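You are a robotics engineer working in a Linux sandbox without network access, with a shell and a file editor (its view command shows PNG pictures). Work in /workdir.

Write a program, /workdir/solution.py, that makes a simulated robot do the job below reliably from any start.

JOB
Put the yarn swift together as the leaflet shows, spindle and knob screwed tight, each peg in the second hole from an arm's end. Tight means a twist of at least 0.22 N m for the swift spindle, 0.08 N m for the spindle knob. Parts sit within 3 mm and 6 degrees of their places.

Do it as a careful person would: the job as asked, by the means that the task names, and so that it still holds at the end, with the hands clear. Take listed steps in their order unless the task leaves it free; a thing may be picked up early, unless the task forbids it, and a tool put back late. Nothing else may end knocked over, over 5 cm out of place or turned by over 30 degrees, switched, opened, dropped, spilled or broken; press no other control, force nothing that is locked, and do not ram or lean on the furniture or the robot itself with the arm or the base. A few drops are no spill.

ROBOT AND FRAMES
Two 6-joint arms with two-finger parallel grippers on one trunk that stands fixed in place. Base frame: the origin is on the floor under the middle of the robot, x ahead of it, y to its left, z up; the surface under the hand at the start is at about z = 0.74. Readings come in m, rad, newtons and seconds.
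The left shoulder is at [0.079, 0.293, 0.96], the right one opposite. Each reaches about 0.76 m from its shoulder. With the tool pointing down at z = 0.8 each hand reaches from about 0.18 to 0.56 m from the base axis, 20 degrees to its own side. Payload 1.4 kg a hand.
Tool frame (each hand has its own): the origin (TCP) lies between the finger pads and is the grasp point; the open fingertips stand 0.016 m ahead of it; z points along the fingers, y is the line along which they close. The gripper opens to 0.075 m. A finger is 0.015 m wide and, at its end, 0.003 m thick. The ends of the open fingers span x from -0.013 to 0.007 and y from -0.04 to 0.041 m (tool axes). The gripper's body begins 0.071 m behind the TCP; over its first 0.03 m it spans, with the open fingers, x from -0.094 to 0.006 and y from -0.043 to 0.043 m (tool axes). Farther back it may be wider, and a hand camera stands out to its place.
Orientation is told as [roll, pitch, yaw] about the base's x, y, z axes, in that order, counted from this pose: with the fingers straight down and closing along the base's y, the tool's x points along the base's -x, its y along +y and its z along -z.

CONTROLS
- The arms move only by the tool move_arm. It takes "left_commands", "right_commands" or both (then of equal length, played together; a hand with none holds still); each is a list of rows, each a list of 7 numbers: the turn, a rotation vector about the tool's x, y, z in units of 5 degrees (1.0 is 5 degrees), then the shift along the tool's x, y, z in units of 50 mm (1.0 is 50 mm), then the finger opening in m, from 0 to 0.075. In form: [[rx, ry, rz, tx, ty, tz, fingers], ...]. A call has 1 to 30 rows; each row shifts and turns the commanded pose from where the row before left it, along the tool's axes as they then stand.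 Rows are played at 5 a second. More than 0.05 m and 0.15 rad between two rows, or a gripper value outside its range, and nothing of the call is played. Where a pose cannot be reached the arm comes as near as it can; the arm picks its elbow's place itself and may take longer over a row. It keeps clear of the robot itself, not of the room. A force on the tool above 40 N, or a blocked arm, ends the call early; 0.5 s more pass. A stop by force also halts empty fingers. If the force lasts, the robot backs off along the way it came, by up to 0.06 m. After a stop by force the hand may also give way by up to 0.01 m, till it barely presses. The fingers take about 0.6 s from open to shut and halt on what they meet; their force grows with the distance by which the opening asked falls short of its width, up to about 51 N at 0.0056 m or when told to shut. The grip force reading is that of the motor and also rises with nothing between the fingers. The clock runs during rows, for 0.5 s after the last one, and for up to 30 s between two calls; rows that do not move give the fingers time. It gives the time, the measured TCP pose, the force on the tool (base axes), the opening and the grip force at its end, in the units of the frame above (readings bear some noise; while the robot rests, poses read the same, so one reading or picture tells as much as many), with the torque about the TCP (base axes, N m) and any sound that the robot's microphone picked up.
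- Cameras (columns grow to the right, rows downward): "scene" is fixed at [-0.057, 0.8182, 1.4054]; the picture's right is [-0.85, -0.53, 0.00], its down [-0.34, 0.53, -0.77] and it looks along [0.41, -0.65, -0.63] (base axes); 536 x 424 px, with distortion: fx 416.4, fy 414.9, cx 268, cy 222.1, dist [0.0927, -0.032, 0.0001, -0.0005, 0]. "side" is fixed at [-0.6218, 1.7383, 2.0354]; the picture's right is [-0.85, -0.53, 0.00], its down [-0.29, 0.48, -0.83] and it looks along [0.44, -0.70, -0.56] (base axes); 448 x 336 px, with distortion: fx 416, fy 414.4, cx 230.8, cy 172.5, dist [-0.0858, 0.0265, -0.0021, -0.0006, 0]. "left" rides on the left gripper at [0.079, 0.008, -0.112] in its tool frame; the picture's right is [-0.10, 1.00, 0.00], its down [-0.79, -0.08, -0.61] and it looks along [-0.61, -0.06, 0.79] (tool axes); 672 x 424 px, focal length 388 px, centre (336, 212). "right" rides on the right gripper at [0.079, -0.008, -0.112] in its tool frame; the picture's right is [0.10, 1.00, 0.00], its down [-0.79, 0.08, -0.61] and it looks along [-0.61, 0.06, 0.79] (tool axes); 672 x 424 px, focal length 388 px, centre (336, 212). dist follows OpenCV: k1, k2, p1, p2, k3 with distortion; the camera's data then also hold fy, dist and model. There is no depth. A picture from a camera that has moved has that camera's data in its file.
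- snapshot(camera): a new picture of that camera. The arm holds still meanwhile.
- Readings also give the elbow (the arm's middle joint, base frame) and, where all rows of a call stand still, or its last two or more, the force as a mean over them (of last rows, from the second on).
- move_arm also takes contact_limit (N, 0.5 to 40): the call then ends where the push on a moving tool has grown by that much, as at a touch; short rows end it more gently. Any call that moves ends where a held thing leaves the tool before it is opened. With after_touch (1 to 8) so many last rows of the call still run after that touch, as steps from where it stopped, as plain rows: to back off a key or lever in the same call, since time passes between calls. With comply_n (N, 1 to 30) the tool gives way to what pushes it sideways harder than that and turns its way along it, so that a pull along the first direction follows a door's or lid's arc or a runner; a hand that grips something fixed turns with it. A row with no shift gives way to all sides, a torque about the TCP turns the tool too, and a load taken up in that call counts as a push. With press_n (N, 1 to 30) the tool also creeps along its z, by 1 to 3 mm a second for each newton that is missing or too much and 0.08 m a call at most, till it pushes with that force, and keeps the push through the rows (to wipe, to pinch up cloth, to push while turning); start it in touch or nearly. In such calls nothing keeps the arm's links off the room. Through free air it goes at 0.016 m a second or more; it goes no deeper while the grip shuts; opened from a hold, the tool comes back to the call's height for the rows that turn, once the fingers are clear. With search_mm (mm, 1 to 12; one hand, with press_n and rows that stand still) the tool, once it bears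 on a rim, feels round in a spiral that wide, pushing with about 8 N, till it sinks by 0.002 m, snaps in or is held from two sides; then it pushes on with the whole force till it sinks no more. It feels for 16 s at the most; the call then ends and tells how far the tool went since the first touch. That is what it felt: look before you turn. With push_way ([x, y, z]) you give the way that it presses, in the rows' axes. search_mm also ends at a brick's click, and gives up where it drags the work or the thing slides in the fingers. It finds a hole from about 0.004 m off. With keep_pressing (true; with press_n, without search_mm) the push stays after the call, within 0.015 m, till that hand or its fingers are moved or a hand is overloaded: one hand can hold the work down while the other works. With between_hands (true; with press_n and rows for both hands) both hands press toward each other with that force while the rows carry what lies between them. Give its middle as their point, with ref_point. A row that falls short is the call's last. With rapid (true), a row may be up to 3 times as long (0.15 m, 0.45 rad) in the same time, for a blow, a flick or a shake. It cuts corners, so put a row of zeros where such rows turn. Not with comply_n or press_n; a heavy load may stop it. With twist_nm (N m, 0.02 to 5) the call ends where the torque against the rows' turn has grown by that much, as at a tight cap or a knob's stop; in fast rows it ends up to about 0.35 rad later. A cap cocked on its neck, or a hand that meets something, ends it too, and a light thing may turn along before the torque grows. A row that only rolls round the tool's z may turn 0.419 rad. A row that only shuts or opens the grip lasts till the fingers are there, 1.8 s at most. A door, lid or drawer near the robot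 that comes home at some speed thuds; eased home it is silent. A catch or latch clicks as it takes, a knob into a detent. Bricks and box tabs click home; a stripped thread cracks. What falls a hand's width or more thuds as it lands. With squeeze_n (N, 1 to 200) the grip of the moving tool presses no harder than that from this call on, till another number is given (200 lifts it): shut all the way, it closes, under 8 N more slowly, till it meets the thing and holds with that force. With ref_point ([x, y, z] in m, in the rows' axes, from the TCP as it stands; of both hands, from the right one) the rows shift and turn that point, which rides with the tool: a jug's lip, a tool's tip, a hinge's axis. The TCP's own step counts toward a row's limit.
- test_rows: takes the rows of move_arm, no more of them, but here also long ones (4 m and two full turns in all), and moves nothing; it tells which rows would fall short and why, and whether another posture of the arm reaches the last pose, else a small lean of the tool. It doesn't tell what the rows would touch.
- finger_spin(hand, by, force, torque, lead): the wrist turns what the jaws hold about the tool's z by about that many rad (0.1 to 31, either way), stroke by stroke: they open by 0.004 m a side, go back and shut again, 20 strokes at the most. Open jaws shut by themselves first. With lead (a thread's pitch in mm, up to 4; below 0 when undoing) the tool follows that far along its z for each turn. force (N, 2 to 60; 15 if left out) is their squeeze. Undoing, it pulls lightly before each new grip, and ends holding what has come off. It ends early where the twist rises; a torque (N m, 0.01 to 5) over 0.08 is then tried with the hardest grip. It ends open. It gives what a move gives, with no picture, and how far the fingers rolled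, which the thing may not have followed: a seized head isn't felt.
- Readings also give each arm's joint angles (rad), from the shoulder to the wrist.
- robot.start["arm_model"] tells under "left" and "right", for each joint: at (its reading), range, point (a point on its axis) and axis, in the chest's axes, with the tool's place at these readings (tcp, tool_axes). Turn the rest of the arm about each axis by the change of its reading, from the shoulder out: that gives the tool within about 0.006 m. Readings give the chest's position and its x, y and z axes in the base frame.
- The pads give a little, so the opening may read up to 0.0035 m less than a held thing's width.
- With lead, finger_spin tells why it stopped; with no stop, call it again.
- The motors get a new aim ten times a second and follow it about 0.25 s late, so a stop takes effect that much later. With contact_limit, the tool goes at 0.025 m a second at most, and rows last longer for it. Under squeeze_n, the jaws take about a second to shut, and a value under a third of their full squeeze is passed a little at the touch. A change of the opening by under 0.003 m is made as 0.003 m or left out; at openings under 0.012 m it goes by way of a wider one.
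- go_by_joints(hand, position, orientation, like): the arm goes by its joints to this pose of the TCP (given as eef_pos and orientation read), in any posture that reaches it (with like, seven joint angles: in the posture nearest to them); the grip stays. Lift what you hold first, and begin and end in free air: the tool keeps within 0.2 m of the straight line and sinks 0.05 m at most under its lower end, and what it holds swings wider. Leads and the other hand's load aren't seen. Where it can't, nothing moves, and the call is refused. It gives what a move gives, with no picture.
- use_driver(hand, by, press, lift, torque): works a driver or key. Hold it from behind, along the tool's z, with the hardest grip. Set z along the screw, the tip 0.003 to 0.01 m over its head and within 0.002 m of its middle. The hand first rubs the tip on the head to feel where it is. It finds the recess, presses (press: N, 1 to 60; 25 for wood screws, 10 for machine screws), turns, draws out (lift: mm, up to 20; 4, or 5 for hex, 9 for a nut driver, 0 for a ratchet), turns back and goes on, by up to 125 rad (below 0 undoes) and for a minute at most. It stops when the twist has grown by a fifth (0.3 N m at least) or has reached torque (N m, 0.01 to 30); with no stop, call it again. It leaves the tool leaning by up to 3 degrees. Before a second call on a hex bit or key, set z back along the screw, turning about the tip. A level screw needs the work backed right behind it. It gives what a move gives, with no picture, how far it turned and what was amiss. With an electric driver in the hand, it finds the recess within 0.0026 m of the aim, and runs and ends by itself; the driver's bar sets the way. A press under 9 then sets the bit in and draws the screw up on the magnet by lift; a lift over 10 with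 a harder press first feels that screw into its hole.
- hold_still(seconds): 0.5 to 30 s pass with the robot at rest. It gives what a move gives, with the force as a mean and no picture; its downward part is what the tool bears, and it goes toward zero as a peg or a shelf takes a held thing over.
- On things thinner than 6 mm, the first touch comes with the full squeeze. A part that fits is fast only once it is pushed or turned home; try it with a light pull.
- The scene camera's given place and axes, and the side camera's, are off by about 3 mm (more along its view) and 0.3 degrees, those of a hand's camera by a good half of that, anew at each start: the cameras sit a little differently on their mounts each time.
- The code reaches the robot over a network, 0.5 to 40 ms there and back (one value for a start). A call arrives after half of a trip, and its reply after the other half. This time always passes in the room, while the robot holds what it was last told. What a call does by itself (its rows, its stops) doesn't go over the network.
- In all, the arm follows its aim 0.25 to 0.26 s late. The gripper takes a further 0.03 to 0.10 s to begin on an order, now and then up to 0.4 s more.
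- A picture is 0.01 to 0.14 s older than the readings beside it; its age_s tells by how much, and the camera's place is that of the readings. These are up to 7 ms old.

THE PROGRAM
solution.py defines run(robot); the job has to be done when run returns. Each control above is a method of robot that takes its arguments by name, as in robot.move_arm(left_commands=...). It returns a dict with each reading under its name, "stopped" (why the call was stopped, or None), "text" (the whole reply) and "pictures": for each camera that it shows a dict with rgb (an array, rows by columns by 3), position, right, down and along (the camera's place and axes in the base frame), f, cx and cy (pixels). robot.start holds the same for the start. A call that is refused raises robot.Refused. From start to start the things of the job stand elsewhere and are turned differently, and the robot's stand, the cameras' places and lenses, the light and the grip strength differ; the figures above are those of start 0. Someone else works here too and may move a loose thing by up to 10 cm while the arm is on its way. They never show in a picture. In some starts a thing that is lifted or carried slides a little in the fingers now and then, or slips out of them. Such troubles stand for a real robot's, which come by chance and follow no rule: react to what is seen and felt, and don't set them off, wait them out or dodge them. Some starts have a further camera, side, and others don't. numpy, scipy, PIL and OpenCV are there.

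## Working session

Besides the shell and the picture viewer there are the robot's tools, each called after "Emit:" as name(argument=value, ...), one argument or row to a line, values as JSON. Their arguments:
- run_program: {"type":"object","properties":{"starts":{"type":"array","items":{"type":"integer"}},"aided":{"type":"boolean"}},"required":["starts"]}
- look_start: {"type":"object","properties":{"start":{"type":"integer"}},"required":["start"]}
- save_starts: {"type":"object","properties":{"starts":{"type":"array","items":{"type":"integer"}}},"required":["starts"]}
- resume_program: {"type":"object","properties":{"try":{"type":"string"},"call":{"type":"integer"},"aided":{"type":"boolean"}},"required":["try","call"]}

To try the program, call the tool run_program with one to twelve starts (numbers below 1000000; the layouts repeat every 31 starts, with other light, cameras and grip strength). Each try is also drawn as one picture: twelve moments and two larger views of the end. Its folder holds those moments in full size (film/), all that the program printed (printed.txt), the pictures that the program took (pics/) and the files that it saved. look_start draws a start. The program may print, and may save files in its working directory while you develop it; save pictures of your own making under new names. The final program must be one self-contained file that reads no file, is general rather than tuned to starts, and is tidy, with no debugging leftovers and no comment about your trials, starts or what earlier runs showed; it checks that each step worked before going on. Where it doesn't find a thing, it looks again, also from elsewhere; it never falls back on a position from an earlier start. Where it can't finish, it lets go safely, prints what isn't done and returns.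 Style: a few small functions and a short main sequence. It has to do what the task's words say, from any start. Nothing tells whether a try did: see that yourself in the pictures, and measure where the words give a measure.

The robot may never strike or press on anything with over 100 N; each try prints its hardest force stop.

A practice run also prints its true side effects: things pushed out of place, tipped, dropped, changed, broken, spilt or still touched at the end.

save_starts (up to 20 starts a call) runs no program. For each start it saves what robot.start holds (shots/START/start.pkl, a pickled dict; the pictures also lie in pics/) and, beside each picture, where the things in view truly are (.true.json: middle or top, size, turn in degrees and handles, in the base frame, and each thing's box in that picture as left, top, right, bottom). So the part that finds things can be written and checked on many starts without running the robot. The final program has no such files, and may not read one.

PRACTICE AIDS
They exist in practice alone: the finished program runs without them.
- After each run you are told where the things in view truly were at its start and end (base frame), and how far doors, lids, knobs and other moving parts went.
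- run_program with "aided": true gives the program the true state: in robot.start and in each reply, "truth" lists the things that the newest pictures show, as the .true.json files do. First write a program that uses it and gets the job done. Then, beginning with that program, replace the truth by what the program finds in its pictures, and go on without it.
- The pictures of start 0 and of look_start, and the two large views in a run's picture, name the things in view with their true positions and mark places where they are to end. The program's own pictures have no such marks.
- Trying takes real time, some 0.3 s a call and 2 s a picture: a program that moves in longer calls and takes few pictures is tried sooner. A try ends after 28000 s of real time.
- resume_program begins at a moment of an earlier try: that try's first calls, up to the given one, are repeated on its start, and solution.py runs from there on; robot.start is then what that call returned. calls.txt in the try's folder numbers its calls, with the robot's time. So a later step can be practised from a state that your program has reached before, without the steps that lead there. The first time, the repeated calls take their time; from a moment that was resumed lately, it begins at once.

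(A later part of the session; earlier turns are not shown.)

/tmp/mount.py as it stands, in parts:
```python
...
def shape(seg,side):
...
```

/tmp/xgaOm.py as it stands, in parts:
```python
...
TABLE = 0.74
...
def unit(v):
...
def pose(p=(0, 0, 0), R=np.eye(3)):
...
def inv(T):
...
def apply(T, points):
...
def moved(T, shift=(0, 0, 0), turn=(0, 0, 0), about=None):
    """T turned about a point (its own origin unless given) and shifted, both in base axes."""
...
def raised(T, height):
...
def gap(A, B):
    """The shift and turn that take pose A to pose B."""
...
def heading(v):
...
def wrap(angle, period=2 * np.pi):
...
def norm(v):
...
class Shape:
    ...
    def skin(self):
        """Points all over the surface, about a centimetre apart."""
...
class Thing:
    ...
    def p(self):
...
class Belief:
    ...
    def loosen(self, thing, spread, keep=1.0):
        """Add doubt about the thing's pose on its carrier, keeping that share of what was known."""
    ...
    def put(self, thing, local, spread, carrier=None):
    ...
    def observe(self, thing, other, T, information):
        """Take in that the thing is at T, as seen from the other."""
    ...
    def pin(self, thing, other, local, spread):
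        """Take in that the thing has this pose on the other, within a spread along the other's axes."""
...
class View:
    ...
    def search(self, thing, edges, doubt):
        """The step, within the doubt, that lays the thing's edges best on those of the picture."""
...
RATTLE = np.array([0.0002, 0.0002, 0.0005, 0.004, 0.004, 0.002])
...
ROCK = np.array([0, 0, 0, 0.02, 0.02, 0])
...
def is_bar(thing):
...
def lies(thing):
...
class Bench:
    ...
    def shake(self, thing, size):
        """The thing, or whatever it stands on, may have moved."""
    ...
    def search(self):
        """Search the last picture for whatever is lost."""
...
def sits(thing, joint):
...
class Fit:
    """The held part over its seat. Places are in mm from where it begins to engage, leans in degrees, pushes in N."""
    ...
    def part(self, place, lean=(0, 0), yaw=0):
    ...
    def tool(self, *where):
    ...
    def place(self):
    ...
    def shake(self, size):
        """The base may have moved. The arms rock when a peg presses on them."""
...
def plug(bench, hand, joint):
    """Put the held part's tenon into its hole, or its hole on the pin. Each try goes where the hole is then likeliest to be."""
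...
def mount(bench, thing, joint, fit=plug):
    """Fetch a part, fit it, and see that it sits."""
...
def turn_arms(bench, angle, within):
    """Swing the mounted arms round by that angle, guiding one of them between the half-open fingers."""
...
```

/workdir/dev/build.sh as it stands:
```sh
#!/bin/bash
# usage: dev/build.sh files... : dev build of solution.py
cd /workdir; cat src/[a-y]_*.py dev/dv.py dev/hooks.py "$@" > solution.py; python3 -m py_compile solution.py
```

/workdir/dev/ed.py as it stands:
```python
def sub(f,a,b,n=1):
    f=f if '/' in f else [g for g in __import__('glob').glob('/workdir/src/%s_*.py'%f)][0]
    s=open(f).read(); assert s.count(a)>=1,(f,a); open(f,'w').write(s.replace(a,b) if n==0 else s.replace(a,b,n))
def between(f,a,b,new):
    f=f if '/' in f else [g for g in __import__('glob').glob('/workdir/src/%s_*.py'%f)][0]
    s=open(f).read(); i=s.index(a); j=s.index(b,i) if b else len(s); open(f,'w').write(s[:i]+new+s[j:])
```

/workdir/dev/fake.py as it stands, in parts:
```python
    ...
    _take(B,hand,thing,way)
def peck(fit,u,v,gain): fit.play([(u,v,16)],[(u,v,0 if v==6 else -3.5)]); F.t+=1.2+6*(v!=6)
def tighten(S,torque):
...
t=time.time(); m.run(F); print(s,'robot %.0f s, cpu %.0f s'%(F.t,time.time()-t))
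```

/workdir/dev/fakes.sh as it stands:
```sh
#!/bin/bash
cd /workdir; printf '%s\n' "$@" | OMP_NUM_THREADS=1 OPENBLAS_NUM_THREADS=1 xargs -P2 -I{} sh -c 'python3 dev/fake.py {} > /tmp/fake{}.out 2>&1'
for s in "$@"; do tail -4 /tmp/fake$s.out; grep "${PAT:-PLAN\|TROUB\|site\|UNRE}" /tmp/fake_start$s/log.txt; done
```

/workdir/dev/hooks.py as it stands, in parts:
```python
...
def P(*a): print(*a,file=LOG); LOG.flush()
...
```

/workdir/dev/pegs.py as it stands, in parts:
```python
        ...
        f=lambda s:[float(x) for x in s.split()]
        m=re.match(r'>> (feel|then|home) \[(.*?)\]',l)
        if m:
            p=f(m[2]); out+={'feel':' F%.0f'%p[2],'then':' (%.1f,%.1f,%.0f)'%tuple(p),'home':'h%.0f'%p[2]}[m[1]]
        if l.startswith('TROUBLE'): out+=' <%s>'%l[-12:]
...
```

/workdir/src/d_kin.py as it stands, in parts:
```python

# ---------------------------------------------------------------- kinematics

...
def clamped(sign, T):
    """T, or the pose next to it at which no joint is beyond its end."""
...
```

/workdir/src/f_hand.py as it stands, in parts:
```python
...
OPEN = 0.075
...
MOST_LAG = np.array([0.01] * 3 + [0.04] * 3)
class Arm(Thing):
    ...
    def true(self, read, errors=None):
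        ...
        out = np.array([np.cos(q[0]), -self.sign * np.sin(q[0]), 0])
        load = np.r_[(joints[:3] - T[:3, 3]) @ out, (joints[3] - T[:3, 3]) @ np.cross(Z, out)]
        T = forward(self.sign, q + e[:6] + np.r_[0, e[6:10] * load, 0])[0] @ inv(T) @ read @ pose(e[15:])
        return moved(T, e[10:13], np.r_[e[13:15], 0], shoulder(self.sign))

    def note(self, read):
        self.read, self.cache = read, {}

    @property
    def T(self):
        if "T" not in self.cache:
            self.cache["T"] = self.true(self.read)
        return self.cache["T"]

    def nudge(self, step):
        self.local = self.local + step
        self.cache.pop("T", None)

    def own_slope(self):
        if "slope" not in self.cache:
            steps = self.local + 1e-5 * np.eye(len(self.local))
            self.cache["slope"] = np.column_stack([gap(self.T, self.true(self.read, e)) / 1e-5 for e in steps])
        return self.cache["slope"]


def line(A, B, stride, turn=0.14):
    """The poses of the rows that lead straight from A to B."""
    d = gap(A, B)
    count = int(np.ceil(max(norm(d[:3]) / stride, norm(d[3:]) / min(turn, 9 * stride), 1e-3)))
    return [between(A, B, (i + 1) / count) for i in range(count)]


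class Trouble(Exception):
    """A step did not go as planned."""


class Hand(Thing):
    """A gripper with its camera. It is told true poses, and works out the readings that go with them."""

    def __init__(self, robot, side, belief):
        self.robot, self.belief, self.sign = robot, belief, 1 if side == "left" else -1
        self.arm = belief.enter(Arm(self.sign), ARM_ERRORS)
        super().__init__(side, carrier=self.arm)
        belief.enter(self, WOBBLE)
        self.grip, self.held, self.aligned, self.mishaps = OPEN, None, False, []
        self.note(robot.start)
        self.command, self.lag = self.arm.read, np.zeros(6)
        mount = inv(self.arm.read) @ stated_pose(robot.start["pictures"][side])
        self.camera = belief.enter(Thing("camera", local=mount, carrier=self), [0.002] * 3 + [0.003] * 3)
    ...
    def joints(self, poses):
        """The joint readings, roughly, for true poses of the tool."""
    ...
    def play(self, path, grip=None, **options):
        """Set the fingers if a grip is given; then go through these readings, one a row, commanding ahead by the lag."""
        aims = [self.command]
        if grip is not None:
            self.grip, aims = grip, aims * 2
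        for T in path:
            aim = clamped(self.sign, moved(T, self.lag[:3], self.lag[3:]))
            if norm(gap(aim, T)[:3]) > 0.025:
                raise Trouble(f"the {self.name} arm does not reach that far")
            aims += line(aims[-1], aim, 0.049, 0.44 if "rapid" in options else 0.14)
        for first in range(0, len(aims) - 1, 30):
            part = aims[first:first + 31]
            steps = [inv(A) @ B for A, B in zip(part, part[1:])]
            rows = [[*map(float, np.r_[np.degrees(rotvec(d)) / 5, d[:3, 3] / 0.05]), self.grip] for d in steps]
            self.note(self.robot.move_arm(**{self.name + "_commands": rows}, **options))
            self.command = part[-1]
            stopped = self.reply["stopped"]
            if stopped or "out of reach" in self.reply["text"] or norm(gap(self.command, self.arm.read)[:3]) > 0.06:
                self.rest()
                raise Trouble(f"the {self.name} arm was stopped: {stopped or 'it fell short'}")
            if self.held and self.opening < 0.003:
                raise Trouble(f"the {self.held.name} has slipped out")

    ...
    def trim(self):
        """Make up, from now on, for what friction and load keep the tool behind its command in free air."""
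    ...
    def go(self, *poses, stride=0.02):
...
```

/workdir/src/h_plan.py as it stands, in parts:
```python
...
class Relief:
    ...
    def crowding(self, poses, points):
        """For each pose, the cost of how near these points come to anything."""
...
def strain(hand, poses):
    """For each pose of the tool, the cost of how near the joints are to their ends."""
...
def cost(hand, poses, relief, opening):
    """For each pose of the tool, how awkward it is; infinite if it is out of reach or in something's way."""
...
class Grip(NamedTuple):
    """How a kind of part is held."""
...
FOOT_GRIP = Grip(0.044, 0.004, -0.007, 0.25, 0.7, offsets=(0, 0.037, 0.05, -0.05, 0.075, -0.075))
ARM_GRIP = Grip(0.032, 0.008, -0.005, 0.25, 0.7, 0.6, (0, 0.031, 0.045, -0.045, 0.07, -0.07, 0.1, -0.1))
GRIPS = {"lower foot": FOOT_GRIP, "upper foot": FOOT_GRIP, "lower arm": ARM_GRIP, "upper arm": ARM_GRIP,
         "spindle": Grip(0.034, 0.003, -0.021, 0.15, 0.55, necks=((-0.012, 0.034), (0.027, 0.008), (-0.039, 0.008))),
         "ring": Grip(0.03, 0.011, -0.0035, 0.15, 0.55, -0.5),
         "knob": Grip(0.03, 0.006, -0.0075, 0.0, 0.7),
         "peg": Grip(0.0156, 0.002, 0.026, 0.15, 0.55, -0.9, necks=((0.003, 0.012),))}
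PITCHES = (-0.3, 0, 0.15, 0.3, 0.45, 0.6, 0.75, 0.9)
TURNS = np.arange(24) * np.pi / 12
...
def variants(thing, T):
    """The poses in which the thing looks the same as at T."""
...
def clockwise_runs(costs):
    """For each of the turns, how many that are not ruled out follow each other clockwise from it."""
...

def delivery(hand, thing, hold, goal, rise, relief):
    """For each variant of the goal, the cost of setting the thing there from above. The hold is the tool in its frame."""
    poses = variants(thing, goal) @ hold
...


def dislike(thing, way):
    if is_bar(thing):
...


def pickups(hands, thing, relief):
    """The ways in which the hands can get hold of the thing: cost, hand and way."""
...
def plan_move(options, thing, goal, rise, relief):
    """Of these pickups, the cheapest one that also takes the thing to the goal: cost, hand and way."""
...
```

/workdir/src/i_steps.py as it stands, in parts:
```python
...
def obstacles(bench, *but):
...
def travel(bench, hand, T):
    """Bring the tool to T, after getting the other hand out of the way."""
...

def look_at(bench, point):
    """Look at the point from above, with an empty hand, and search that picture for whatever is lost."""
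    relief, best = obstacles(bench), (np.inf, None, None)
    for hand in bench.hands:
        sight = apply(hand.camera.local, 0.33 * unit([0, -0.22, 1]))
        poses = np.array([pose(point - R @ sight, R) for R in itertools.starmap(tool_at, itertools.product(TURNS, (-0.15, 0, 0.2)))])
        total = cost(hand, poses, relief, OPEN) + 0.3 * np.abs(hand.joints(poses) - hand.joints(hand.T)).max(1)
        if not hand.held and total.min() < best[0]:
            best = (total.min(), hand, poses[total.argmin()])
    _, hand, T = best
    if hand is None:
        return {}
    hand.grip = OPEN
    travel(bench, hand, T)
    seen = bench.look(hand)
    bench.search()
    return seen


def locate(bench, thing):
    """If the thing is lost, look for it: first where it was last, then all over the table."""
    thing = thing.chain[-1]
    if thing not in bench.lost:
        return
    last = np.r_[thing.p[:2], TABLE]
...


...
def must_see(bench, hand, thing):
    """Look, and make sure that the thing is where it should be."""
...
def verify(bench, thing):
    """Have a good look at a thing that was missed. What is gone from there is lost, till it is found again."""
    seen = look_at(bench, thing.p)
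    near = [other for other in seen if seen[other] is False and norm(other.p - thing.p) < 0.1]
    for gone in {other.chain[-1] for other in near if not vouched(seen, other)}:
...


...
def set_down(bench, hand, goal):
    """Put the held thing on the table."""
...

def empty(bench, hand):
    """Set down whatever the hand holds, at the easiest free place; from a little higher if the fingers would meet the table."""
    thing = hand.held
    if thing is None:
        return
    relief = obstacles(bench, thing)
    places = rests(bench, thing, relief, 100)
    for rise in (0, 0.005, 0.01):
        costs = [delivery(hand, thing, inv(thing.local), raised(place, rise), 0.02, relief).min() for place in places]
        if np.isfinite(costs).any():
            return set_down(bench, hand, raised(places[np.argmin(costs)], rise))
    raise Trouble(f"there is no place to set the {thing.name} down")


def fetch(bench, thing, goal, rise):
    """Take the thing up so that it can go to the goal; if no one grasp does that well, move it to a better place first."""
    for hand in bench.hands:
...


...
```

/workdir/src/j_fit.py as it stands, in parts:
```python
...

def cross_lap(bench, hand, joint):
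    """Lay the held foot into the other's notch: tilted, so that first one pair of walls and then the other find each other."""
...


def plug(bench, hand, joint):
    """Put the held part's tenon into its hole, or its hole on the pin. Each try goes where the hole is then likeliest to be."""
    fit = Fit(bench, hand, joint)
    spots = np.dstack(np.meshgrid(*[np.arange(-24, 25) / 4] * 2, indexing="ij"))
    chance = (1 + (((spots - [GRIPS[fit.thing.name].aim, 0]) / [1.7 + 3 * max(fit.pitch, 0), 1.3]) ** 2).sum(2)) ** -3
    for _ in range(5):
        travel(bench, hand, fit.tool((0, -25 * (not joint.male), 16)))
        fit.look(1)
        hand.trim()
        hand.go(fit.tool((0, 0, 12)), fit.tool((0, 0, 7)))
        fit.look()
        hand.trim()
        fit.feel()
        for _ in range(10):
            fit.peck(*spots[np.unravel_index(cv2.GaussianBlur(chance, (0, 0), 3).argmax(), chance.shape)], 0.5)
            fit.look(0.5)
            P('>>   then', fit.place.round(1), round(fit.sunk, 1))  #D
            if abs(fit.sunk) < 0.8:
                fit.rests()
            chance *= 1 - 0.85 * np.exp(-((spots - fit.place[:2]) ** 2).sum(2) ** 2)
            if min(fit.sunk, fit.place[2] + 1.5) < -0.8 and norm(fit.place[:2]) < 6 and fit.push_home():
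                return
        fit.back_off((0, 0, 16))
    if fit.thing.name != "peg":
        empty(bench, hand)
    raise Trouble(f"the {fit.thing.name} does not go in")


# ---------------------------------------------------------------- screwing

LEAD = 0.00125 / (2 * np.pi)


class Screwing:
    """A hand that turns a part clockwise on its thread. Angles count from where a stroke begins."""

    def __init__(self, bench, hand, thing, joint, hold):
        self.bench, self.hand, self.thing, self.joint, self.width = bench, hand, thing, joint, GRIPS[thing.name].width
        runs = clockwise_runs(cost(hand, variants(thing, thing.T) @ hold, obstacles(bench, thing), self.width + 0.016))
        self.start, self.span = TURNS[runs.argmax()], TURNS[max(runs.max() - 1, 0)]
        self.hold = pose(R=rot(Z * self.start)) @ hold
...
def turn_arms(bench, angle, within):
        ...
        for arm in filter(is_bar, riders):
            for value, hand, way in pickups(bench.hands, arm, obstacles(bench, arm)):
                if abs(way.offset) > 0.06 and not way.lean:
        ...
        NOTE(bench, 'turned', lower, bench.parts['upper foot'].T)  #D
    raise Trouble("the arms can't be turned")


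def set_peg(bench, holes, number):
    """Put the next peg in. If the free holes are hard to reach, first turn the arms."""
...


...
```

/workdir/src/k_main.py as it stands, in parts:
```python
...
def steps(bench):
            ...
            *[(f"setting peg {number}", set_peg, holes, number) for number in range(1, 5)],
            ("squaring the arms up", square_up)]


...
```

```bash
cd /workdir && PYTHONPATH=dev python3 - <<'E'
from ed import *
sub('f','''            aim = clamped(self.sign, moved(T, self.lag[:3], self.lag[3:]))
            if norm(gap(aim, T)[:3]) > 0.025:
''','''            wanted = moved(T, self.lag[:3], self.lag[3:])
            aim = clamped(self.sign, wanted)
            if norm(gap(aim, wanted)[:3]) > 0.02:
''')
between('h','def delivery','def dislike','''def blindness(thing, hold, camera):
    """The cost of a hold that puts the part's tenon at the picture's rim, or hides it behind the part."""
    seen = inv(hold @ camera.local)
    tip = unit(apply(seen, Z * thing.shape.skin[:, 2].min()))
    return 50 * max(-tip[1] / tip[2] - 0.44, 0) + 20 * max(0.42 - np.arccos(abs(tip @ seen[:3, 2])), 0)


def delivery(hand, thing, hold, goal, rise, relief):
    """For each variant of the goal, the cost of setting the thing there from above. The hold is the tool in its frame."""
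    poses = variants(thing, goal) @ hold
    above = poses + rise * np.outer([0, 0, 1, 0], [0, 0, 0, 1])
    pitch, grip = np.arctan2(-poses[:, 2, 0], -poses[:, 2, 2]), GRIPS[thing.name]
    total = strain(hand, above) / 2 + 1.5 * np.abs(pitch - grip.pitch) + 8 * np.abs(poses[:, 2, 1])
    if goal[2, 3] > TABLE + 0.02 and thing.name in ("peg", "spindle"):
        total += blindness(thing, hold, hand.camera)
    if goal[2, 3] > TABLE + 0.02:
        total += 5 * np.maximum(pitch - grip.steep, 0) + 25 * np.maximum(0.85 - hand.joints(poses)[:, 2], 0)
    reached = np.isfinite(total)
    total[reached] += cost(hand, poses[reached], relief, grip.width + 0.012)
    if thing.name == "knob" and goal[2, 3] > TABLE + 0.05:
        total += 0.5 * np.maximum(14 - clockwise_runs(total), 0)
    return total


''')
sub('h','Grip(0.0156, 0.002, 0.026, 0.15, 0.55, -0.9,','Grip(0.0156, 0.002, 0.026, 0.15, 0.55,')
sub('h','Grip(0.032, 0.008, -0.005, 0.25, 0.7, 0.6,','Grip(0.032, 0.008, -0.005, 0.25, 0.7, 0.8,')
between('i','def look_at','def locate','''def look_at(bench, point):
    """Look at the point from above, if possible with an empty hand, and search that picture for whatever is lost."""
    best = (np.inf, None, None)
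    for hand in bench.hands:
        sight = apply(hand.camera.local, 0.33 * unit([0, -0.22, 1]))
        poses = np.array([pose(point - R @ sight, R) for R in itertools.starmap(tool_at, itertools.product(TURNS, (-0.15, 0, 0.2)))])
        relief = obstacles(bench, hand.held)
        total = cost(hand, poses, relief, OPEN) + 0.3 * np.abs(hand.joints(poses) - hand.joints(hand.T)).max(1)
        if hand.held:
            total += 5 + relief.crowding(poses @ hand.held.local, hand.held.shape.skin)
        if total.min() < best[0]:
            best = (total.min(), hand, poses[total.argmin()])
    _, hand, T = best
    if hand is None:
        return {}
    if not hand.held:
        hand.grip = OPEN
    travel(bench, hand, T)
    seen = bench.look(hand)
    bench.search()
    return seen


''')
sub('i','''    seen = look_at(bench, thing.p)
    near =''','''    seen = look_at(bench, thing.p) or {thing: False}
    near =''')
between('i','def empty','def fetch','''def empty(bench, hand):
    """Set down whatever the hand holds, at the easiest free place. If it can't lie there, put it down a little higher, or on end."""
    thing = hand.held
    if thing is None:
        return
    relief = obstacles(bench, thing)
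    places = rests(bench, thing, relief, 100)
    on_end = [pose((*place[:2, 3], TABLE - thing.shape.skin[:, 2].min())) for place in places if not is_bar(thing)]
    for goals in (places, [raised(place, 0.008) for place in places], on_end):
        costs = [delivery(hand, thing, inv(thing.local), goal, 0.02, relief).min() for goal in goals]
        if np.isfinite(costs).any():
            return set_down(bench, hand, goals[np.argmin(costs)])
    raise Trouble(f"there is no place to set the {thing.name} down")


''')
between('j','    @property\n    def sunk','def cross_lap','''    @property
    def sunk(self):
        """How far the part is above the level at which it was felt to rest, by the arm's readings alone; else as it is seen."""
        if self.level is None:
            return self.place[2]
        now, then = (apply(self.hand.arm.true(read), self.tip)[2] for read in (self.hand.arm.read, self.level))
        return (now - then) * 1000

    def look(self, shaken=0.0):
        """Look again, as the base may have moved. The arms tip when a peg presses on them."""
        self.bench.shake(self.joint.base, shaken)
        if self.thing.name == "peg":
            self.bench.belief.loosen(self.joint.base, ROCK * shaken)
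        must_see(self.bench, self.hand, self.joint.base)

    def hover(self, aside=0):
        """Bring the part over its place, first to one side if it would hide that."""
        travel(self.bench, self.hand, self.tool((0, -aside, 16)))
        self.look(1)
        self.hand.trim()
        self.hand.go(self.tool((0, 0, 12)), self.tool((0, 0, 7)))
        self.look()
        self.hand.trim()

    def back_off(self, *where):
        self.hand.go(raised(self.hand.T, 0.01 - self.place[2] / 1000), self.tool(*where), stride=0.012)

    def peck(self, u, v, gain, depths=(-2, -1)):
        """Lift the part well clear and set it down lightly. Coming down the same way each time, it errs alike, which is learnt."""
        hand, yaw = self.hand, 3 * is_bar(self.thing)
        self.play(*[[(u, v, h), (0, 0), (0, 0, 0), yaw * max(h - 6, 0) / 10] for h in (16, 16, 10, 6, 3, 0, *depths[:-1])],
                  [(u, v, depths[-1]), (0, 0), (0, 0, -2)])
        error = gap(hand.T, self.tool((u, v, self.place[2])))
        P('>> peck', self.thing.name, np.round([u, v], 1), self.place.round(1), np.degrees(error[3:] @ self.axes).round(1))  #D
        hand.lag = np.clip(hand.lag + gain * error * [1, 1, 0, 0.5, 0.5, 1], -MOST_LAG, MOST_LAG)

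    def rests(self):
        """Take in that the part rests on its base's face. This corrects its range, which the camera judges poorly."""
        thing, belief, error = self.thing, self.bench.belief, self.place[2] / 1000
        sight = unit(thing.local[:3, 3] - self.hand.camera.local[:3, 3])
        belief.loosen(thing, [np.r_[sight * min(abs(error), 0.006), 0, 0, 0]])
        belief.observe(thing, self.joint.base, raised(thing.T, -error), np.diag([0, 0, 0.0003 ** -2, 0, 0, 0]))

    def feel(self):
        """Touch down beside the hole, to find the level of its mouth."""
        for _ in range(4):
            self.peck(0, 6, 0.8)
            self.look(1)
            error = self.place[2]
            P('>> feel', self.place.round(1))  #D
            self.level, self.tip = self.hand.arm.read, apply(self.thing.local, Z * self.joint.mouth)
            self.bench.shake(self.joint.base, abs(error) / 4)
            self.rests()
            if error > -2.5:
                return
        raise Trouble(f"the {self.thing.name} finds nothing to rest on")

    def push_home(self):
        """Press the part down in growing steps, rocking it, and stirring it where it sticks. True if it is well in."""
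        depth, stuck = (self.joint.rest - self.joint.entry) * 1000, False
        for step in (4, 8, 16, 16, 16, 16, 16):
            (u, v, top), sunk = self.place, self.sunk
            end = max(top - step, depth)
            stir = [[(u, v, top), (0, 0), (-3 * np.cos(a), 3 * np.sin(a), -1.5)] for a in np.arange(9) * np.pi / 4]
            press = [[(u, v, h), (np.cos(2 * k), np.sin(2 * k)), (0, 0, -0.7)]
                     for k, h in enumerate(np.linspace(top, end, int(abs(top - end) / 4) + 2))]
            self.play(*[[(u, v, top + 2)], *stir] * int(stuck), *press, [(u, v, end), (0, 0), (0, 0, -3)], [(u, v, end)])
            self.look(1)
            P('>> home', self.place.round(1), round(depth, 1), round(self.sunk, 1))  #D
            stuck = self.sunk > sunk - 1.2
            if norm(self.place[:2]) > 6 or stuck and self.sunk > -2.5:
                return False
            if max(self.place[2], self.sunk) < min(depth + 3, depth / 2):
                return True
        return max(self.place[2], self.sunk) < -7 and self.thing.name != "upper arm"


class Chances:
    """Where the hole may be, about the place where it is seen, after the tries so far."""

    def __init__(self, fit):
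        self.spots = np.dstack(np.meshgrid(*[np.arange(-24, 25) / 4] * 2, indexing="ij"))
        offsets = (self.spots - [GRIPS[fit.thing.name].aim, 0]) / [1.7 + 3 * max(fit.pitch, 0) * (fit.thing.name != "peg"), 1.3]
        self.chance = (1 + (offsets ** 2).sum(2)) ** -3

    def best(self):
        return self.spots[np.unravel_index(cv2.GaussianBlur(self.chance, (0, 0), 3).argmax(), self.chance.shape)]

    def missed(self, place):
        self.chance *= 1 - 0.8 * np.exp(-((self.spots - place[:2]) ** 2).sum(2) ** 2)


''')
between('j','def plug','# ------','''def plug(bench, hand, joint):
    """Put the held part's tenon into its hole, or its hole on the pin. Each try goes where the hole is then likeliest to be."""
    fit = Fit(bench, hand, joint)
    chances = Chances(fit)
    for _ in range(4):
        fit.hover(aside=25 * (not joint.male))
        fit.feel()
        for _ in range(10):
            fit.peck(*chances.best(), 0.5)
            fit.look(0.5)
            P('>>   then', fit.place.round(1), round(fit.sunk, 1))  #D
            if abs(fit.sunk) < 0.5:
                fit.rests()
            chances.missed(fit.place)
            if min(fit.sunk, fit.place[2] + 1.8) < -0.5 and norm(fit.place[:2]) < 4.5 and fit.push_home():
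                return
        fit.back_off((0, 0, 16))
    empty(bench, hand)
    raise Trouble(f"the {fit.thing.name} does not go in")


def stick_in(bench, hand, joint):
    """Put the held peg into its hole. After a miss the arms swing back level and may have spun, so they are looked at anew."""
    fit = Fit(bench, hand, joint)
    chances, arms = Chances(fit), [bench.parts["lower arm"], bench.parts["upper arm"]]
    fit.hover()
    for _ in range(20):
        before_touch = [arm.local for arm in arms]
        fit.peck(*chances.best(), 0.6, depths=(-3, -6, -8))
        fit.look(2)
        P('>>   then', fit.place.round(1))  #D
        if fit.place[2] < -1.5 and norm(fit.place[:2]) < 4.5 and fit.push_home():
            return
        if abs(fit.place[2]) < 4:
            fit.rests()
        chances.missed(fit.place)
        hand.go(raised(hand.T, 0.024))
        for arm, local in zip(arms, before_touch):
            arm.local = moved(local, turn=Z * gap(local, arm.local)[5])
        fit.look(1)
        P('>>   top', fit.place.round(1))  #D
    raise Trouble("the peg does not go in")


''')
sub('j','for value, hand, way in pickups(bench.hands, arm, obstacles(bench, arm)):','for value, hand, way in pickups([hand for hand in bench.hands if not hand.held], arm, obstacles(bench, arm)):')
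sub('j','''    raise Trouble("the arms can't be turned")''','''    for hand in bench.hands:
        empty(bench, hand)
    raise Trouble("the arms can't be turned")''')
between('j','def set_peg','','''def free_holes(bench, holes):
    """The holes that have no peg yet. A peg that was lost and is found standing in one of them counts."""
    for thing in [bench.parts["lower arm"], *bench.pegs]:
        locate(bench, thing)
    for peg, hole in itertools.product(bench.pegs, holes):
        if peg.carrier is None and not lies(peg) and norm(peg.p - (hole.base.T @ hole.seat)[:3, 3]) < 0.012:
            bench.belief.put(peg, hole.seat, 4 * RATTLE, hole.base)
    return [hole for hole in holes if not any(sits(peg, hole) for peg in bench.pegs)]


def set_peg(bench, holes, number):
    """Put the next peg in. If the free holes are hard to reach, first turn the arms."""
    lower, free = bench.parts["lower arm"], free_holes(bench, holes)
    if len(holes) - len(free) >= number:
        return
    pegs = [hand.held for hand in bench.hands if hand.held]
    pegs = pegs or [peg for peg in bench.pegs if not any(sits(peg, hole) for hole in holes)]
    plans, local = [], lower.local
    options = {peg: pickups(bench.hands, peg, obstacles(bench, peg)) for peg in pegs}
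    for angle, extra in ((0, 0), (np.pi, 2.5), (np.pi / 2, 3.5), (-np.pi / 2, 3.5), (0.8, 4), (-0.8, 4)):
        lower.local = moved(local, turn=Z * angle)
        for peg in pegs if not plans or min(plans)[0] > extra + 2 else ():
            relief = obstacles(bench, peg)
            for hole in free:
                if peg.carrier in bench.hands:
                    total = delivery(peg.carrier, peg, inv(peg.local), hole.base.T @ hole.seat, 0.03, relief).min()
                else:
                    total = plan_move(options[peg], peg, hole.base.T @ hole.seat, 0.03, relief)[0]
                plans.append((min(total, 99) + extra, len(plans), angle, peg, hole))
    lower.local = local
    _, _, angle, peg, hole = min(plans)
    P('>> peg', round(min(plans)[0], 1), angle)  #D
    turn_arms(bench, angle, 0.12)
    mount(bench, peg, hole, stick_in)


def square_up(bench, holes):
    """Look at the whole swift, and bring the arms over the feet as the leaflet shows them."""
    lower = bench.parts["lower arm"]
    for _ in range(6):
        seen = look_at(bench, lower.p)
        for peg in bench.pegs:
            if seen.get(peg) is False:
                verify(bench, peg)
        angle = wrap(heading(bench.parts["upper foot"].T[:3, 0]) - heading(lower.T[:3, 0]), np.pi)
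        P('>> square', round(angle, 3), {t.name: s for t, s in seen.items()})  #D
        if free_holes(bench, holes):
            set_peg(bench, holes, len(holes))
        elif abs(angle) < 0.07:
            return
        else:
            turn_arms(bench, angle, 0.05)
    raise Trouble("the arms are not over the feet")
''')
sub('k','("squaring the arms up", square_up)','("squaring the arms up", square_up, holes)')
sub('/workdir/dev/fake.py','def peck(fit,u,v,gain):','def peck(fit,u,v,gain,depths=0):')
sub('/workdir/dev/pegs.py','''(feel|then|home)''','''(feel|then|home|top)''')
sub('/workdir/dev/pegs.py',"""'home':'h%.0f'%p[2]}""","""'home':'h%.0f'%p[2],'top':'^%.0f,%.0f'%tuple(p[:2])}""")
E
dev/build.sh; PAT='TROUB\|UNRE' dev/fakes.sh 1 3 4 13 19 20 25 27 2>&1 | grep -v "trying again\|together" | cut -c1-150; for s in 1 3 4 13 19 20 25 27; do echo -n "$s: "; grep 'PLAN peg' /tmp/fake_start$s/log.txt | awk '{printf "%s %s p%s w%s | ", $3, substr($4,1,1), $6, $8}'; grep -c '>> turn ' /tmp/fake_start$s/log.txt; done;  grep -h 'PLAN.*spindle' /tmp/fake_start{1,3,4,13,19,20,25,27}/log.txt | cut -c1-120
```

```text
1 robot 608 s, cpu 30 s
3 robot 605 s, cpu 19 s
4 robot 602 s, cpu 36 s
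13 robot 607 s, cpu 40 s
19 robot 633 s, cpu 36 s
20 robot 581 s, cpu 51 s
25 robot 644 s, cpu 42 s
27 robot 612 s, cpu 27 s
1: 0.8 r p0.3 w0.02 | 0.8 r p0.3 w0.02 | 3.3 r p0.75 w0.01 | 3.5 r p0.9 w0.01 | 0
3: 1.4 r p0.6 w0.01 | 2.2 r p0.6 w0.01 | 4.1 l p0.9 w0.01 | 2.2 r p0.6 w0.01 | 2
4: 0.8 r p0.3 w0.02 | 0.8 r p0.3 w0.02 | 3.5 r p0.9 w0.01 | 3.9 r p0.9 w0.01 | 0
13: 1.4 r p0.6 w0.01 | 1.6 l p0.6 w0.01 | 2.4 l p0.75 w0.01 | 3.9 l p0.9 w0.01 | 0
19: 1.3 r p0.3 w0.02 | 1.4 r p0.6 w0.01 | 3.4 r p0.9 w0.01 | 1.5 r p0.6 w0.01 | 1
20: 1.0 r p0.3 w0.02 | 0.9 r p0.3 w0.02 | 1.6 l p0.6 w0.01 | 2.5 l p0.6 w0.01 | 0
25: 1.4 r p0.3 w0.02 | 3.7 r p0.9 w0.01 | 3.7 r p0.9 w0.01 | 1.4 r p0.6 w0.01 | 1
27: 0.9 r p0.3 w0.02 | 1.0 r p0.3 w0.02 | 3.0 l p0.75 w0.01 | 4.3 l p0.9 w0.01 | 0
PLAN spindle inf None None
PLAN relay spindle 5.7 ('left', array([ 0.  ,  0.5 , -0.01,  0.03,  0.  ]), array([0.49, 0.31]))
PLAN spindle 4.2 left [ 0.   -0.7  -0.01  0.03  0.  ]
PLAN spindle 5.9 left [ 3.14  0.6  -0.01  0.03  0.  ]
PLAN spindle 7.6 left [ 3.14  0.4   0.03  0.01 -0.2 ]
PLAN relay spindle 7.2 ('left', array([ 3.14,  0.6 , -0.01,  0.03, -0.2 ]), array([0.55, 0.37]))
PLAN spindle 6.1 left [ 3.14  0.3   0.03  0.01 -0.2 ]
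PLAN relay spindle 5.8 ('left', array([ 0.  ,  0.1 , -0.01,  0.03,  0.2 ]), array([ 0.3 , -0.02]))
PLAN spindle inf None None
PLAN relay spindle 8.8 ('left', array([ 0.  ,  0.6 ,  0.03,  0.01, -0.4 ]), array([ 0.39, -0.09]))
PLAN spindle 3.9 right [ 0.   -0.7  -0.01  0.03  0.  ]
PLAN spindle 7.5 right [3.14 0.8  0.03 0.01 0.  ]
PLAN relay spindle 6.2 ('right', array([ 3.14,  0.6 , -0.01,  0.03,  0.  ]), array([ 0.34, -0.27]))
PLAN spindle inf None None
PLAN relay spindle 7.0 ('right', array([ 0.  ,  0.5 , -0.01,  0.03, -0.2 ]), array([0.41, 0.06]))
PLAN spindle 4.7 left [ 0.   -0.7  -0.01  0.03  0.  ]
PLAN spindle 8.2 left [ 3.14  0.4   0.03  0.01 -0.2 ]
PLAN relay spindle 6.1 ('right', array([ 3.14,  0.4 , -0.01,  0.03,  0.  ]), array([ 0.34, -0.27]))
PLAN spindle 4.1 right [ 0.   -0.7  -0.01  0.03  0.  ]
```

```bash
cd /workdir; ls; wc -l src/*.py; cat dev/final.sh; cat dev/fakes.sh; ls runs 2>/dev/null | tail -5
```

```text
__pycache__
bak
dev
exp
lay0.png
lay1.png
m.png
m1.png
m2.png
pics
runs
shots
solution.py
src
src_old
start0
tools_lay.py
    95 src/a_geom.py
   167 src/b_shapes.py
   107 src/c_belief.py
    62 src/d_kin.py
   203 src/e_vision.py
   154 src/f_hand.py
   223 src/g_bench.py
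   260 src/h_plan.py
   324 src/i_steps.py
   425 src/j_fit.py
    79 src/k_main.py
  2099 total
#!/bin/bash
# the self-contained build of solution.py
cd /workdir; cat src/[a-y]_*.py | grep -v '#D$' | cat -s | python3 -c "
import sys,re
s=sys.stdin.read()
s=re.sub(r'\n+(?=(def |class |@functools|# -----))',lambda m:'\n\n\n',s)
s=re.sub(r'(@functools.cache)\n+',r'\1\n',s)
sys.stdout.write(s)" > solution.py; python3 -m py_compile solution.py; wc solution.py
#!/bin/bash
cd /workdir; printf '%s\n' "$@" | OMP_NUM_THREADS=1 OPENBLAS_NUM_THREADS=1 xargs -P2 -I{} sh -c 'python3 dev/fake.py {} > /tmp/fake{}.out 2>&1'
for s in "$@"; do tail -4 /tmp/fake$s.out; grep "${PAT:-PLAN\|TROUB\|site\|UNRE}" /tmp/fake_start$s/log.txt; done
025_start20
025_start27
025_start3
025_start5
025_start7
```

```bash
cd /workdir; cat src/h_plan.py
```

```text
# ---------------------------------------------------------------- room to move, and ways to hold things

CELL, CORNER = 0.002, np.array([-0.1, -0.8])
MARGINS = (-0.004, 0.002, 0.005, 0.01, 0.02)
LAST_RESORT = 20.0
CROWDING = np.array([np.inf, LAST_RESORT, 2.0, 0.6, 0.15, 0.0])
JOINT_MARGINS = np.array([0.1, 0.1, 0.25, 0.06, 0.1, 0.12])


class Relief:
    """The height of the things on the table, cell by cell, grown by each of the margins."""

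    def __init__(self, things):
        top = np.zeros((550, 850), np.float32)
        pieces = [apply(thing.T, corners) for thing in things for _, corners in thing.shape.hulls]
        for corners in sorted(pieces, key=lambda corners: corners[:, 2].max()):
            cv2.fillConvexPoly(top, cv2.convexHull(self.cells(corners)[:, ::-1].copy()), corners[:, 2].max())
        discs = [cv2.getStructuringElement(cv2.MORPH_ELLIPSE, (2 * round(max(m, 0) / CELL) + 1,) * 2) for m in MARGINS]
        self.tops = np.dstack([np.maximum(cv2.dilate(top, disc) + m, TABLE - 0.001 + min(m, 0)) for m, disc in zip(MARGINS, discs)])

    @staticmethod
    def cells(points):
        return np.clip(np.round((points[..., :2] - CORNER) / CELL), 0, [549, 849]).astype(np.int32)

    def crowding(self, poses, points):
        """For each pose, the cost of how near these points come to anything."""
        points = spread_out(poses, points)
        cells = self.cells(points)
        return CROWDING[(points[..., 2:] > self.tops[cells[..., 0], cells[..., 1]]).all(1).sum(1)]


STAND_RELIEF = Relief([Thing("stand", STAND)])


def strain(hand, poses):
    """For each pose of the tool, the cost of how near the joints are to their ends."""
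    q = hand.joints(poses)
    spare = np.minimum(q - LIMITS[:, 0], LIMITS[:, 1] - q) / JOINT_MARGINS
    least = spare.min(-1)
    return (1.5 / np.maximum(spare, 1) ** 2).sum(-1) + np.where(least > 1, 0, np.where(least > 0.4, LAST_RESORT, np.inf))


def hand_skin(opening):
    return gripper(round(opening * 500) * 2).skin


def cost(hand, poses, relief, opening):
    """For each pose of the tool, how awkward it is; infinite if it is out of reach or in something's way."""
    total = strain(hand, poses)
    reached = np.isfinite(total)
    total[reached] += relief.crowding(poses[reached], hand_skin(opening))
    return total


class Grip(NamedTuple):
    """How a kind of part is held."""
    width: float
    depth: float  # how far ahead of the TCP the fingers pinch it
    floor: float  # the fingertips stay above this z of the part
    pitch: float  # the lean of the hand that shows its fit best
    steep: float  # beyond this lean the camera shows its fit poorly
    aim: float = 0.0  # mm by which its hole lies farther ahead than the camera makes it seem
    offsets: tuple = (0.0,)  # places along a bar
    necks: tuple = ()  # other places along its axis, with their widths


class Way(NamedTuple):
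    """One way to hold a part: the hand faces by the yaw, leans forward by the pitch and sideways by the lean."""
    yaw: float
    pitch: float
    offset: float
    width: float
    lean: float = 0.0

    @property
    def opening(self):
        return self.width + (0.013 if self.lean else 0.02)


FOOT_GRIP = Grip(0.044, 0.004, -0.007, 0.25, 0.7, offsets=(0, 0.037, 0.05, -0.05, 0.075, -0.075))
ARM_GRIP = Grip(0.032, 0.008, -0.005, 0.25, 0.7, 0.8, (0, 0.031, 0.045, -0.045, 0.07, -0.07, 0.1, -0.1))
GRIPS = {"lower foot": FOOT_GRIP, "upper foot": FOOT_GRIP, "lower arm": ARM_GRIP, "upper arm": ARM_GRIP,
         "spindle": Grip(0.034, 0.003, -0.021, 0.15, 0.55, necks=((-0.012, 0.034), (0.027, 0.008), (-0.039, 0.008))),
         "ring": Grip(0.03, 0.011, -0.0035, 0.15, 0.55, -0.5),
         "knob": Grip(0.03, 0.006, -0.0075, 0.0, 0.7),
         "peg": Grip(0.0156, 0.002, 0.026, 0.15, 0.55, necks=((0.003, 0.012),))}
PITCHES = (-0.3, 0, 0.15, 0.3, 0.45, 0.6, 0.75, 0.9)
TURNS = np.arange(24) * np.pi / 12


def tool_at(yaw, pitch):
    return rot(Z * yaw) @ rot(-Y * pitch) @ DOWN


def ways_to_hold(thing):
    """Every way to hold the thing as it lies or stands."""
    grip, product = GRIPS[thing.name], itertools.product

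    def clear(way):
        return not thing.shape.contains(apply(inv(thing.T) @ grasp(thing, way), hand_skin(way.width + 0.006)))

    if is_bar(thing):
        return [Way(*way) for way in product((0, np.pi), PITCHES, grip.offsets, [grip.width], (0, -0.18, 0.18))]
    if lies(thing):
        ways = [Way(yaw, pitch, *neck) for yaw, pitch, neck in product((0, np.pi), np.arange(-0.9, 0.91, 0.1), grip.necks)]
        return [way._replace(lean=lean) for way in filter(clear, ways) for lean in (0, -0.2, 0.2, -0.4, 0.4)]
    ways = [Way(0, pitch, 0, grip.width) for pitch in PITCHES]
    if thing.name == "peg":
        ways += filter(clear, [Way(0, pitch, *grip.necks[0]) for pitch in PITCHES[-3:]])
    return [way._replace(yaw=yaw) for way in ways for yaw in TURNS]


def grasp(thing, way):
    """The pose of the tool for one of those ways."""
    grip, T, yaw = GRIPS[thing.name], thing.T, way.yaw
    depth = 0.009 if way.width < grip.width else grip.depth
    below = (0.016 - depth) * np.cos(way.pitch) + 0.007 * abs(np.sin(way.pitch)) + (0.015 if is_bar(thing) else way.opening / 2) * abs(way.lean)
    yaw += heading(T[:3, 0]) if is_bar(thing) else heading(T[:3, 2]) if lies(thing) else 0
    along = np.cos(yaw) * X + np.sin(yaw) * Y
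    if lies(thing) or way.width < grip.width:
        pinch = apply(T, Z * way.offset)
        pinch[2] = max(pinch[2], TABLE + 0.002 + below)
    else:
        pinch = apply(T, Z * (grip.floor + below)) + way.offset * unit(along - T[:3, 2] * (along @ T[:3, 2]))
    R = rot(along * way.lean) @ tool_at(yaw, way.pitch)
    return pose(pinch - R[:, 2] * depth, R)


def before(T):
    """Where the tool waits and looks before a grasp at T."""
    return raised(T @ pose(-0.025 * Z), 0.025)


def variants(thing, T):
    """The poses in which the thing looks the same as at T."""
    return np.array([T @ pose(R=rot(Z * turn)) for turn in ((0, np.pi) if is_bar(thing) else TURNS)])


def clockwise_runs(costs):
    """For each of the turns, how many that are not ruled out follow each other clockwise from it."""
    return np.array([np.argmin(np.r_[np.roll(costs[::-1] < LAST_RESORT, i + 1), False]) for i in range(len(costs))])


def blindness(thing, hold, camera):
    """The cost of a hold that puts the part's tenon at the picture's rim, or hides it behind the part."""
    seen = inv(hold @ camera.local)
    tip = unit(apply(seen, Z * thing.shape.skin[:, 2].min()))
    return 50 * max(-tip[1] / tip[2] - 0.44, 0) + 20 * max(0.42 - np.arccos(abs(tip @ seen[:3, 2])), 0)


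def delivery(hand, thing, hold, goal, rise, relief):
    """For each variant of the goal, the cost of setting the thing there from above. The hold is the tool in its frame."""
    poses = variants(thing, goal) @ hold
    above = poses + rise * np.outer([0, 0, 1, 0], [0, 0, 0, 1])
    pitch, grip = np.arctan2(-poses[:, 2, 0], -poses[:, 2, 2]), GRIPS[thing.name]
    total = strain(hand, above) / 2 + 1.5 * np.abs(pitch - grip.pitch) + 8 * np.abs(poses[:, 2, 1])
    if goal[2, 3] > TABLE + 0.02 and thing.name in ("peg", "spindle"):
        total += blindness(thing, hold, hand.camera)
    if goal[2, 3] > TABLE + 0.02:
        total += 5 * np.maximum(pitch - grip.steep, 0) + 25 * np.maximum(0.85 - hand.joints(poses)[:, 2], 0)
    reached = np.isfinite(total)
    total[reached] += cost(hand, poses[reached], relief, grip.width + 0.012)
    if thing.name == "knob" and goal[2, 3] > TABLE + 0.05:
        total += 0.5 * np.maximum(14 - clockwise_runs(total), 0)
    return total


def dislike(thing, way):
    if is_bar(thing):
        return 15 * abs(way.offset) + (way.offset < 0) + 15 * abs(way.lean)
    return 4 * abs(way.lean) + 2 * (way.width < 0.01)


def pickups(hands, thing, relief):
    """The ways in which the hands can get hold of the thing: cost, hand and way."""
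    found = []
    for opening, group in itertools.groupby(sorted(ways_to_hold(thing), key=lambda way: way.opening), lambda way: way.opening):
        ways = list(group)
        poses = np.array([grasp(thing, way) for way in ways])
        waits = np.array([before(T) for T in poses])
        for hand in hands:
            total = [dislike(thing, way) for way in ways] + cost(hand, poses, relief, opening) + cost(hand, waits, relief, opening) / 3
            total += 0.15 * np.abs(hand.joints(waits) - hand.joints(hand.T)).max(1)
            for T in hand.mishaps:
                total += 3 * (np.linalg.norm((poses - T)[:, :3] * [1, 1, 1, 25], axis=(1, 2)) < 0.7)
            found += [(value, hand, way) for value, way in zip(total, ways) if np.isfinite(value)]
    return sorted(found, key=lambda option: option[0])


def overhang(thing):
    """The shift that draws the thing out from under the robot's stand."""
    points = apply(thing.T, thing.shape.skin)
    return X * np.max(0.18 - points[np.abs(points[:, 1]) < 0.44, 0], initial=0)


def near_stand(hand, T, opening):
    """The robot keeps its hands off its stand by their readings, wherever they truly are."""
    return 0 if T[0, 3] > 0.36 else 10 * min(STAND_RELIEF.crowding(hand.reading(T)[None], hand_skin(opening))[0], 1)


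def plan_move(options, thing, goal, rise, relief):
    """Of these pickups, the cheapest one that also takes the thing to the goal: cost, hand and way."""
    best, known = (np.inf, None, None), {}
    if relief.crowding(moved(thing.T, 0.04 * Z + overhang(thing))[None], thing.shape.skin) >= LAST_RESORT:
        return best
    for value, hand, way in options:
        if value >= best[0]:
            break
        key = (hand, way[1:4]) if not is_bar(thing) and not lies(thing) else (hand, way[:4])
        if key not in known:
            known[key] = delivery(hand, thing, inv(thing.T) @ grasp(thing, way._replace(lean=0)), goal, rise, relief).min()
        if value + known[key] < best[0]:
            total = value + known[key] + near_stand(hand, grasp(thing, way), way.opening)
            best = min(best, (total, hand, way), key=lambda plan: plan[0])
    return best


def within_reach(hand, read):
    """This reading, drawn towards the arm's base or away from it till the arm can get there."""
    out = unit((read[:3, 3] - shoulder(hand.sign)) * [1, 1, 0])
    for shift in sorted(np.arange(-0.25, 0.1, 0.01), key=abs):
        if slack(inverse(hand.sign, moved(read, out * shift))) > 0.04:
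            return moved(read, out * shift)
    return read


def crossing(hand, tops, bow):
    """Readings that lead from one pose to the other by the joints, which bow out by that much on the way."""
    qa, qb = inverse(hand.sign, np.array(tops))
    shares = np.linspace(0, 1, int(((np.abs(qb - qa) + 1.3 * np.abs(bow)) * [1.2, 1.2, 1, 1, 1, 1]).max() / 0.115) + 2)
    q = qa + np.outer(shares, qb - qa) + np.outer(np.sin(np.pi * shares), bow)
    return [forward(hand.sign, joints)[0] for joints in q] if slack(q).min() > 0.02 else []


def route(hand, goal, relief):
    """Readings that lead to the goal, or as near as the arm gets: up, across as low as is safe, and down."""
    points = hand.shape.skin
    if hand.held:
        points = np.vstack([points, apply(hand.held.local, hand.held.shape.skin)])
    ends = (hand.arm.read, within_reach(hand, hand.reading(goal)))
    errors = (inv(hand.arm.read) @ hand.T, inv(hand.reading(goal)) @ goal)
    lowest = [apply(T, points)[:, 2].min() for T in (hand.T, goal)]
    best, bows = (np.inf, None), np.outer((0, -0.3, 0.3), (0, 1, -1.2, 0.2, 0, 0))
    for _ in range(12):
        for height, bow in itertools.product((0.765, 0.79, 0.82, 0.85, 0.88, 0.91, 0.94), bows):
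            tops = [within_reach(hand, raised(T, max(height - low, 0))) for T, low in zip(ends, lowest)]
            if across := crossing(hand, tops, bow):
                path = line(ends[0], tops[0], 0.03)[:-1] + across + line(tops[1], ends[1], 0.025)
                dense = np.array([between(A, B, k) @ between(*errors, i / len(across))
                                  for i, (A, B) in enumerate(zip(across, across[1:])) for k in (0.33, 0.67, 1)])
                on_way = np.minimum(*[np.linalg.norm(dense[:, :3, 3] - T[:3, 3], axis=1) for T in (hand.T, goal)]) > 0.03
                crowding = relief.crowding(dense, points)
                if crowding.max() < LAST_RESORT:
                    best = min(best, (8 * (crowding * on_way).max() + 0.05 * len(path), path), key=lambda option: option[0])
        if best[1]:
            return best[1]
        bows = bows * [0, 1, 1, 1, 0, 0] * 0.8 + RANDOM.normal(0, [0.2, 0.1, 0.1, 0.1, 0, 0.6], bows.shape)
    raise Trouble(f"the {hand.name} hand finds no clear way")
```

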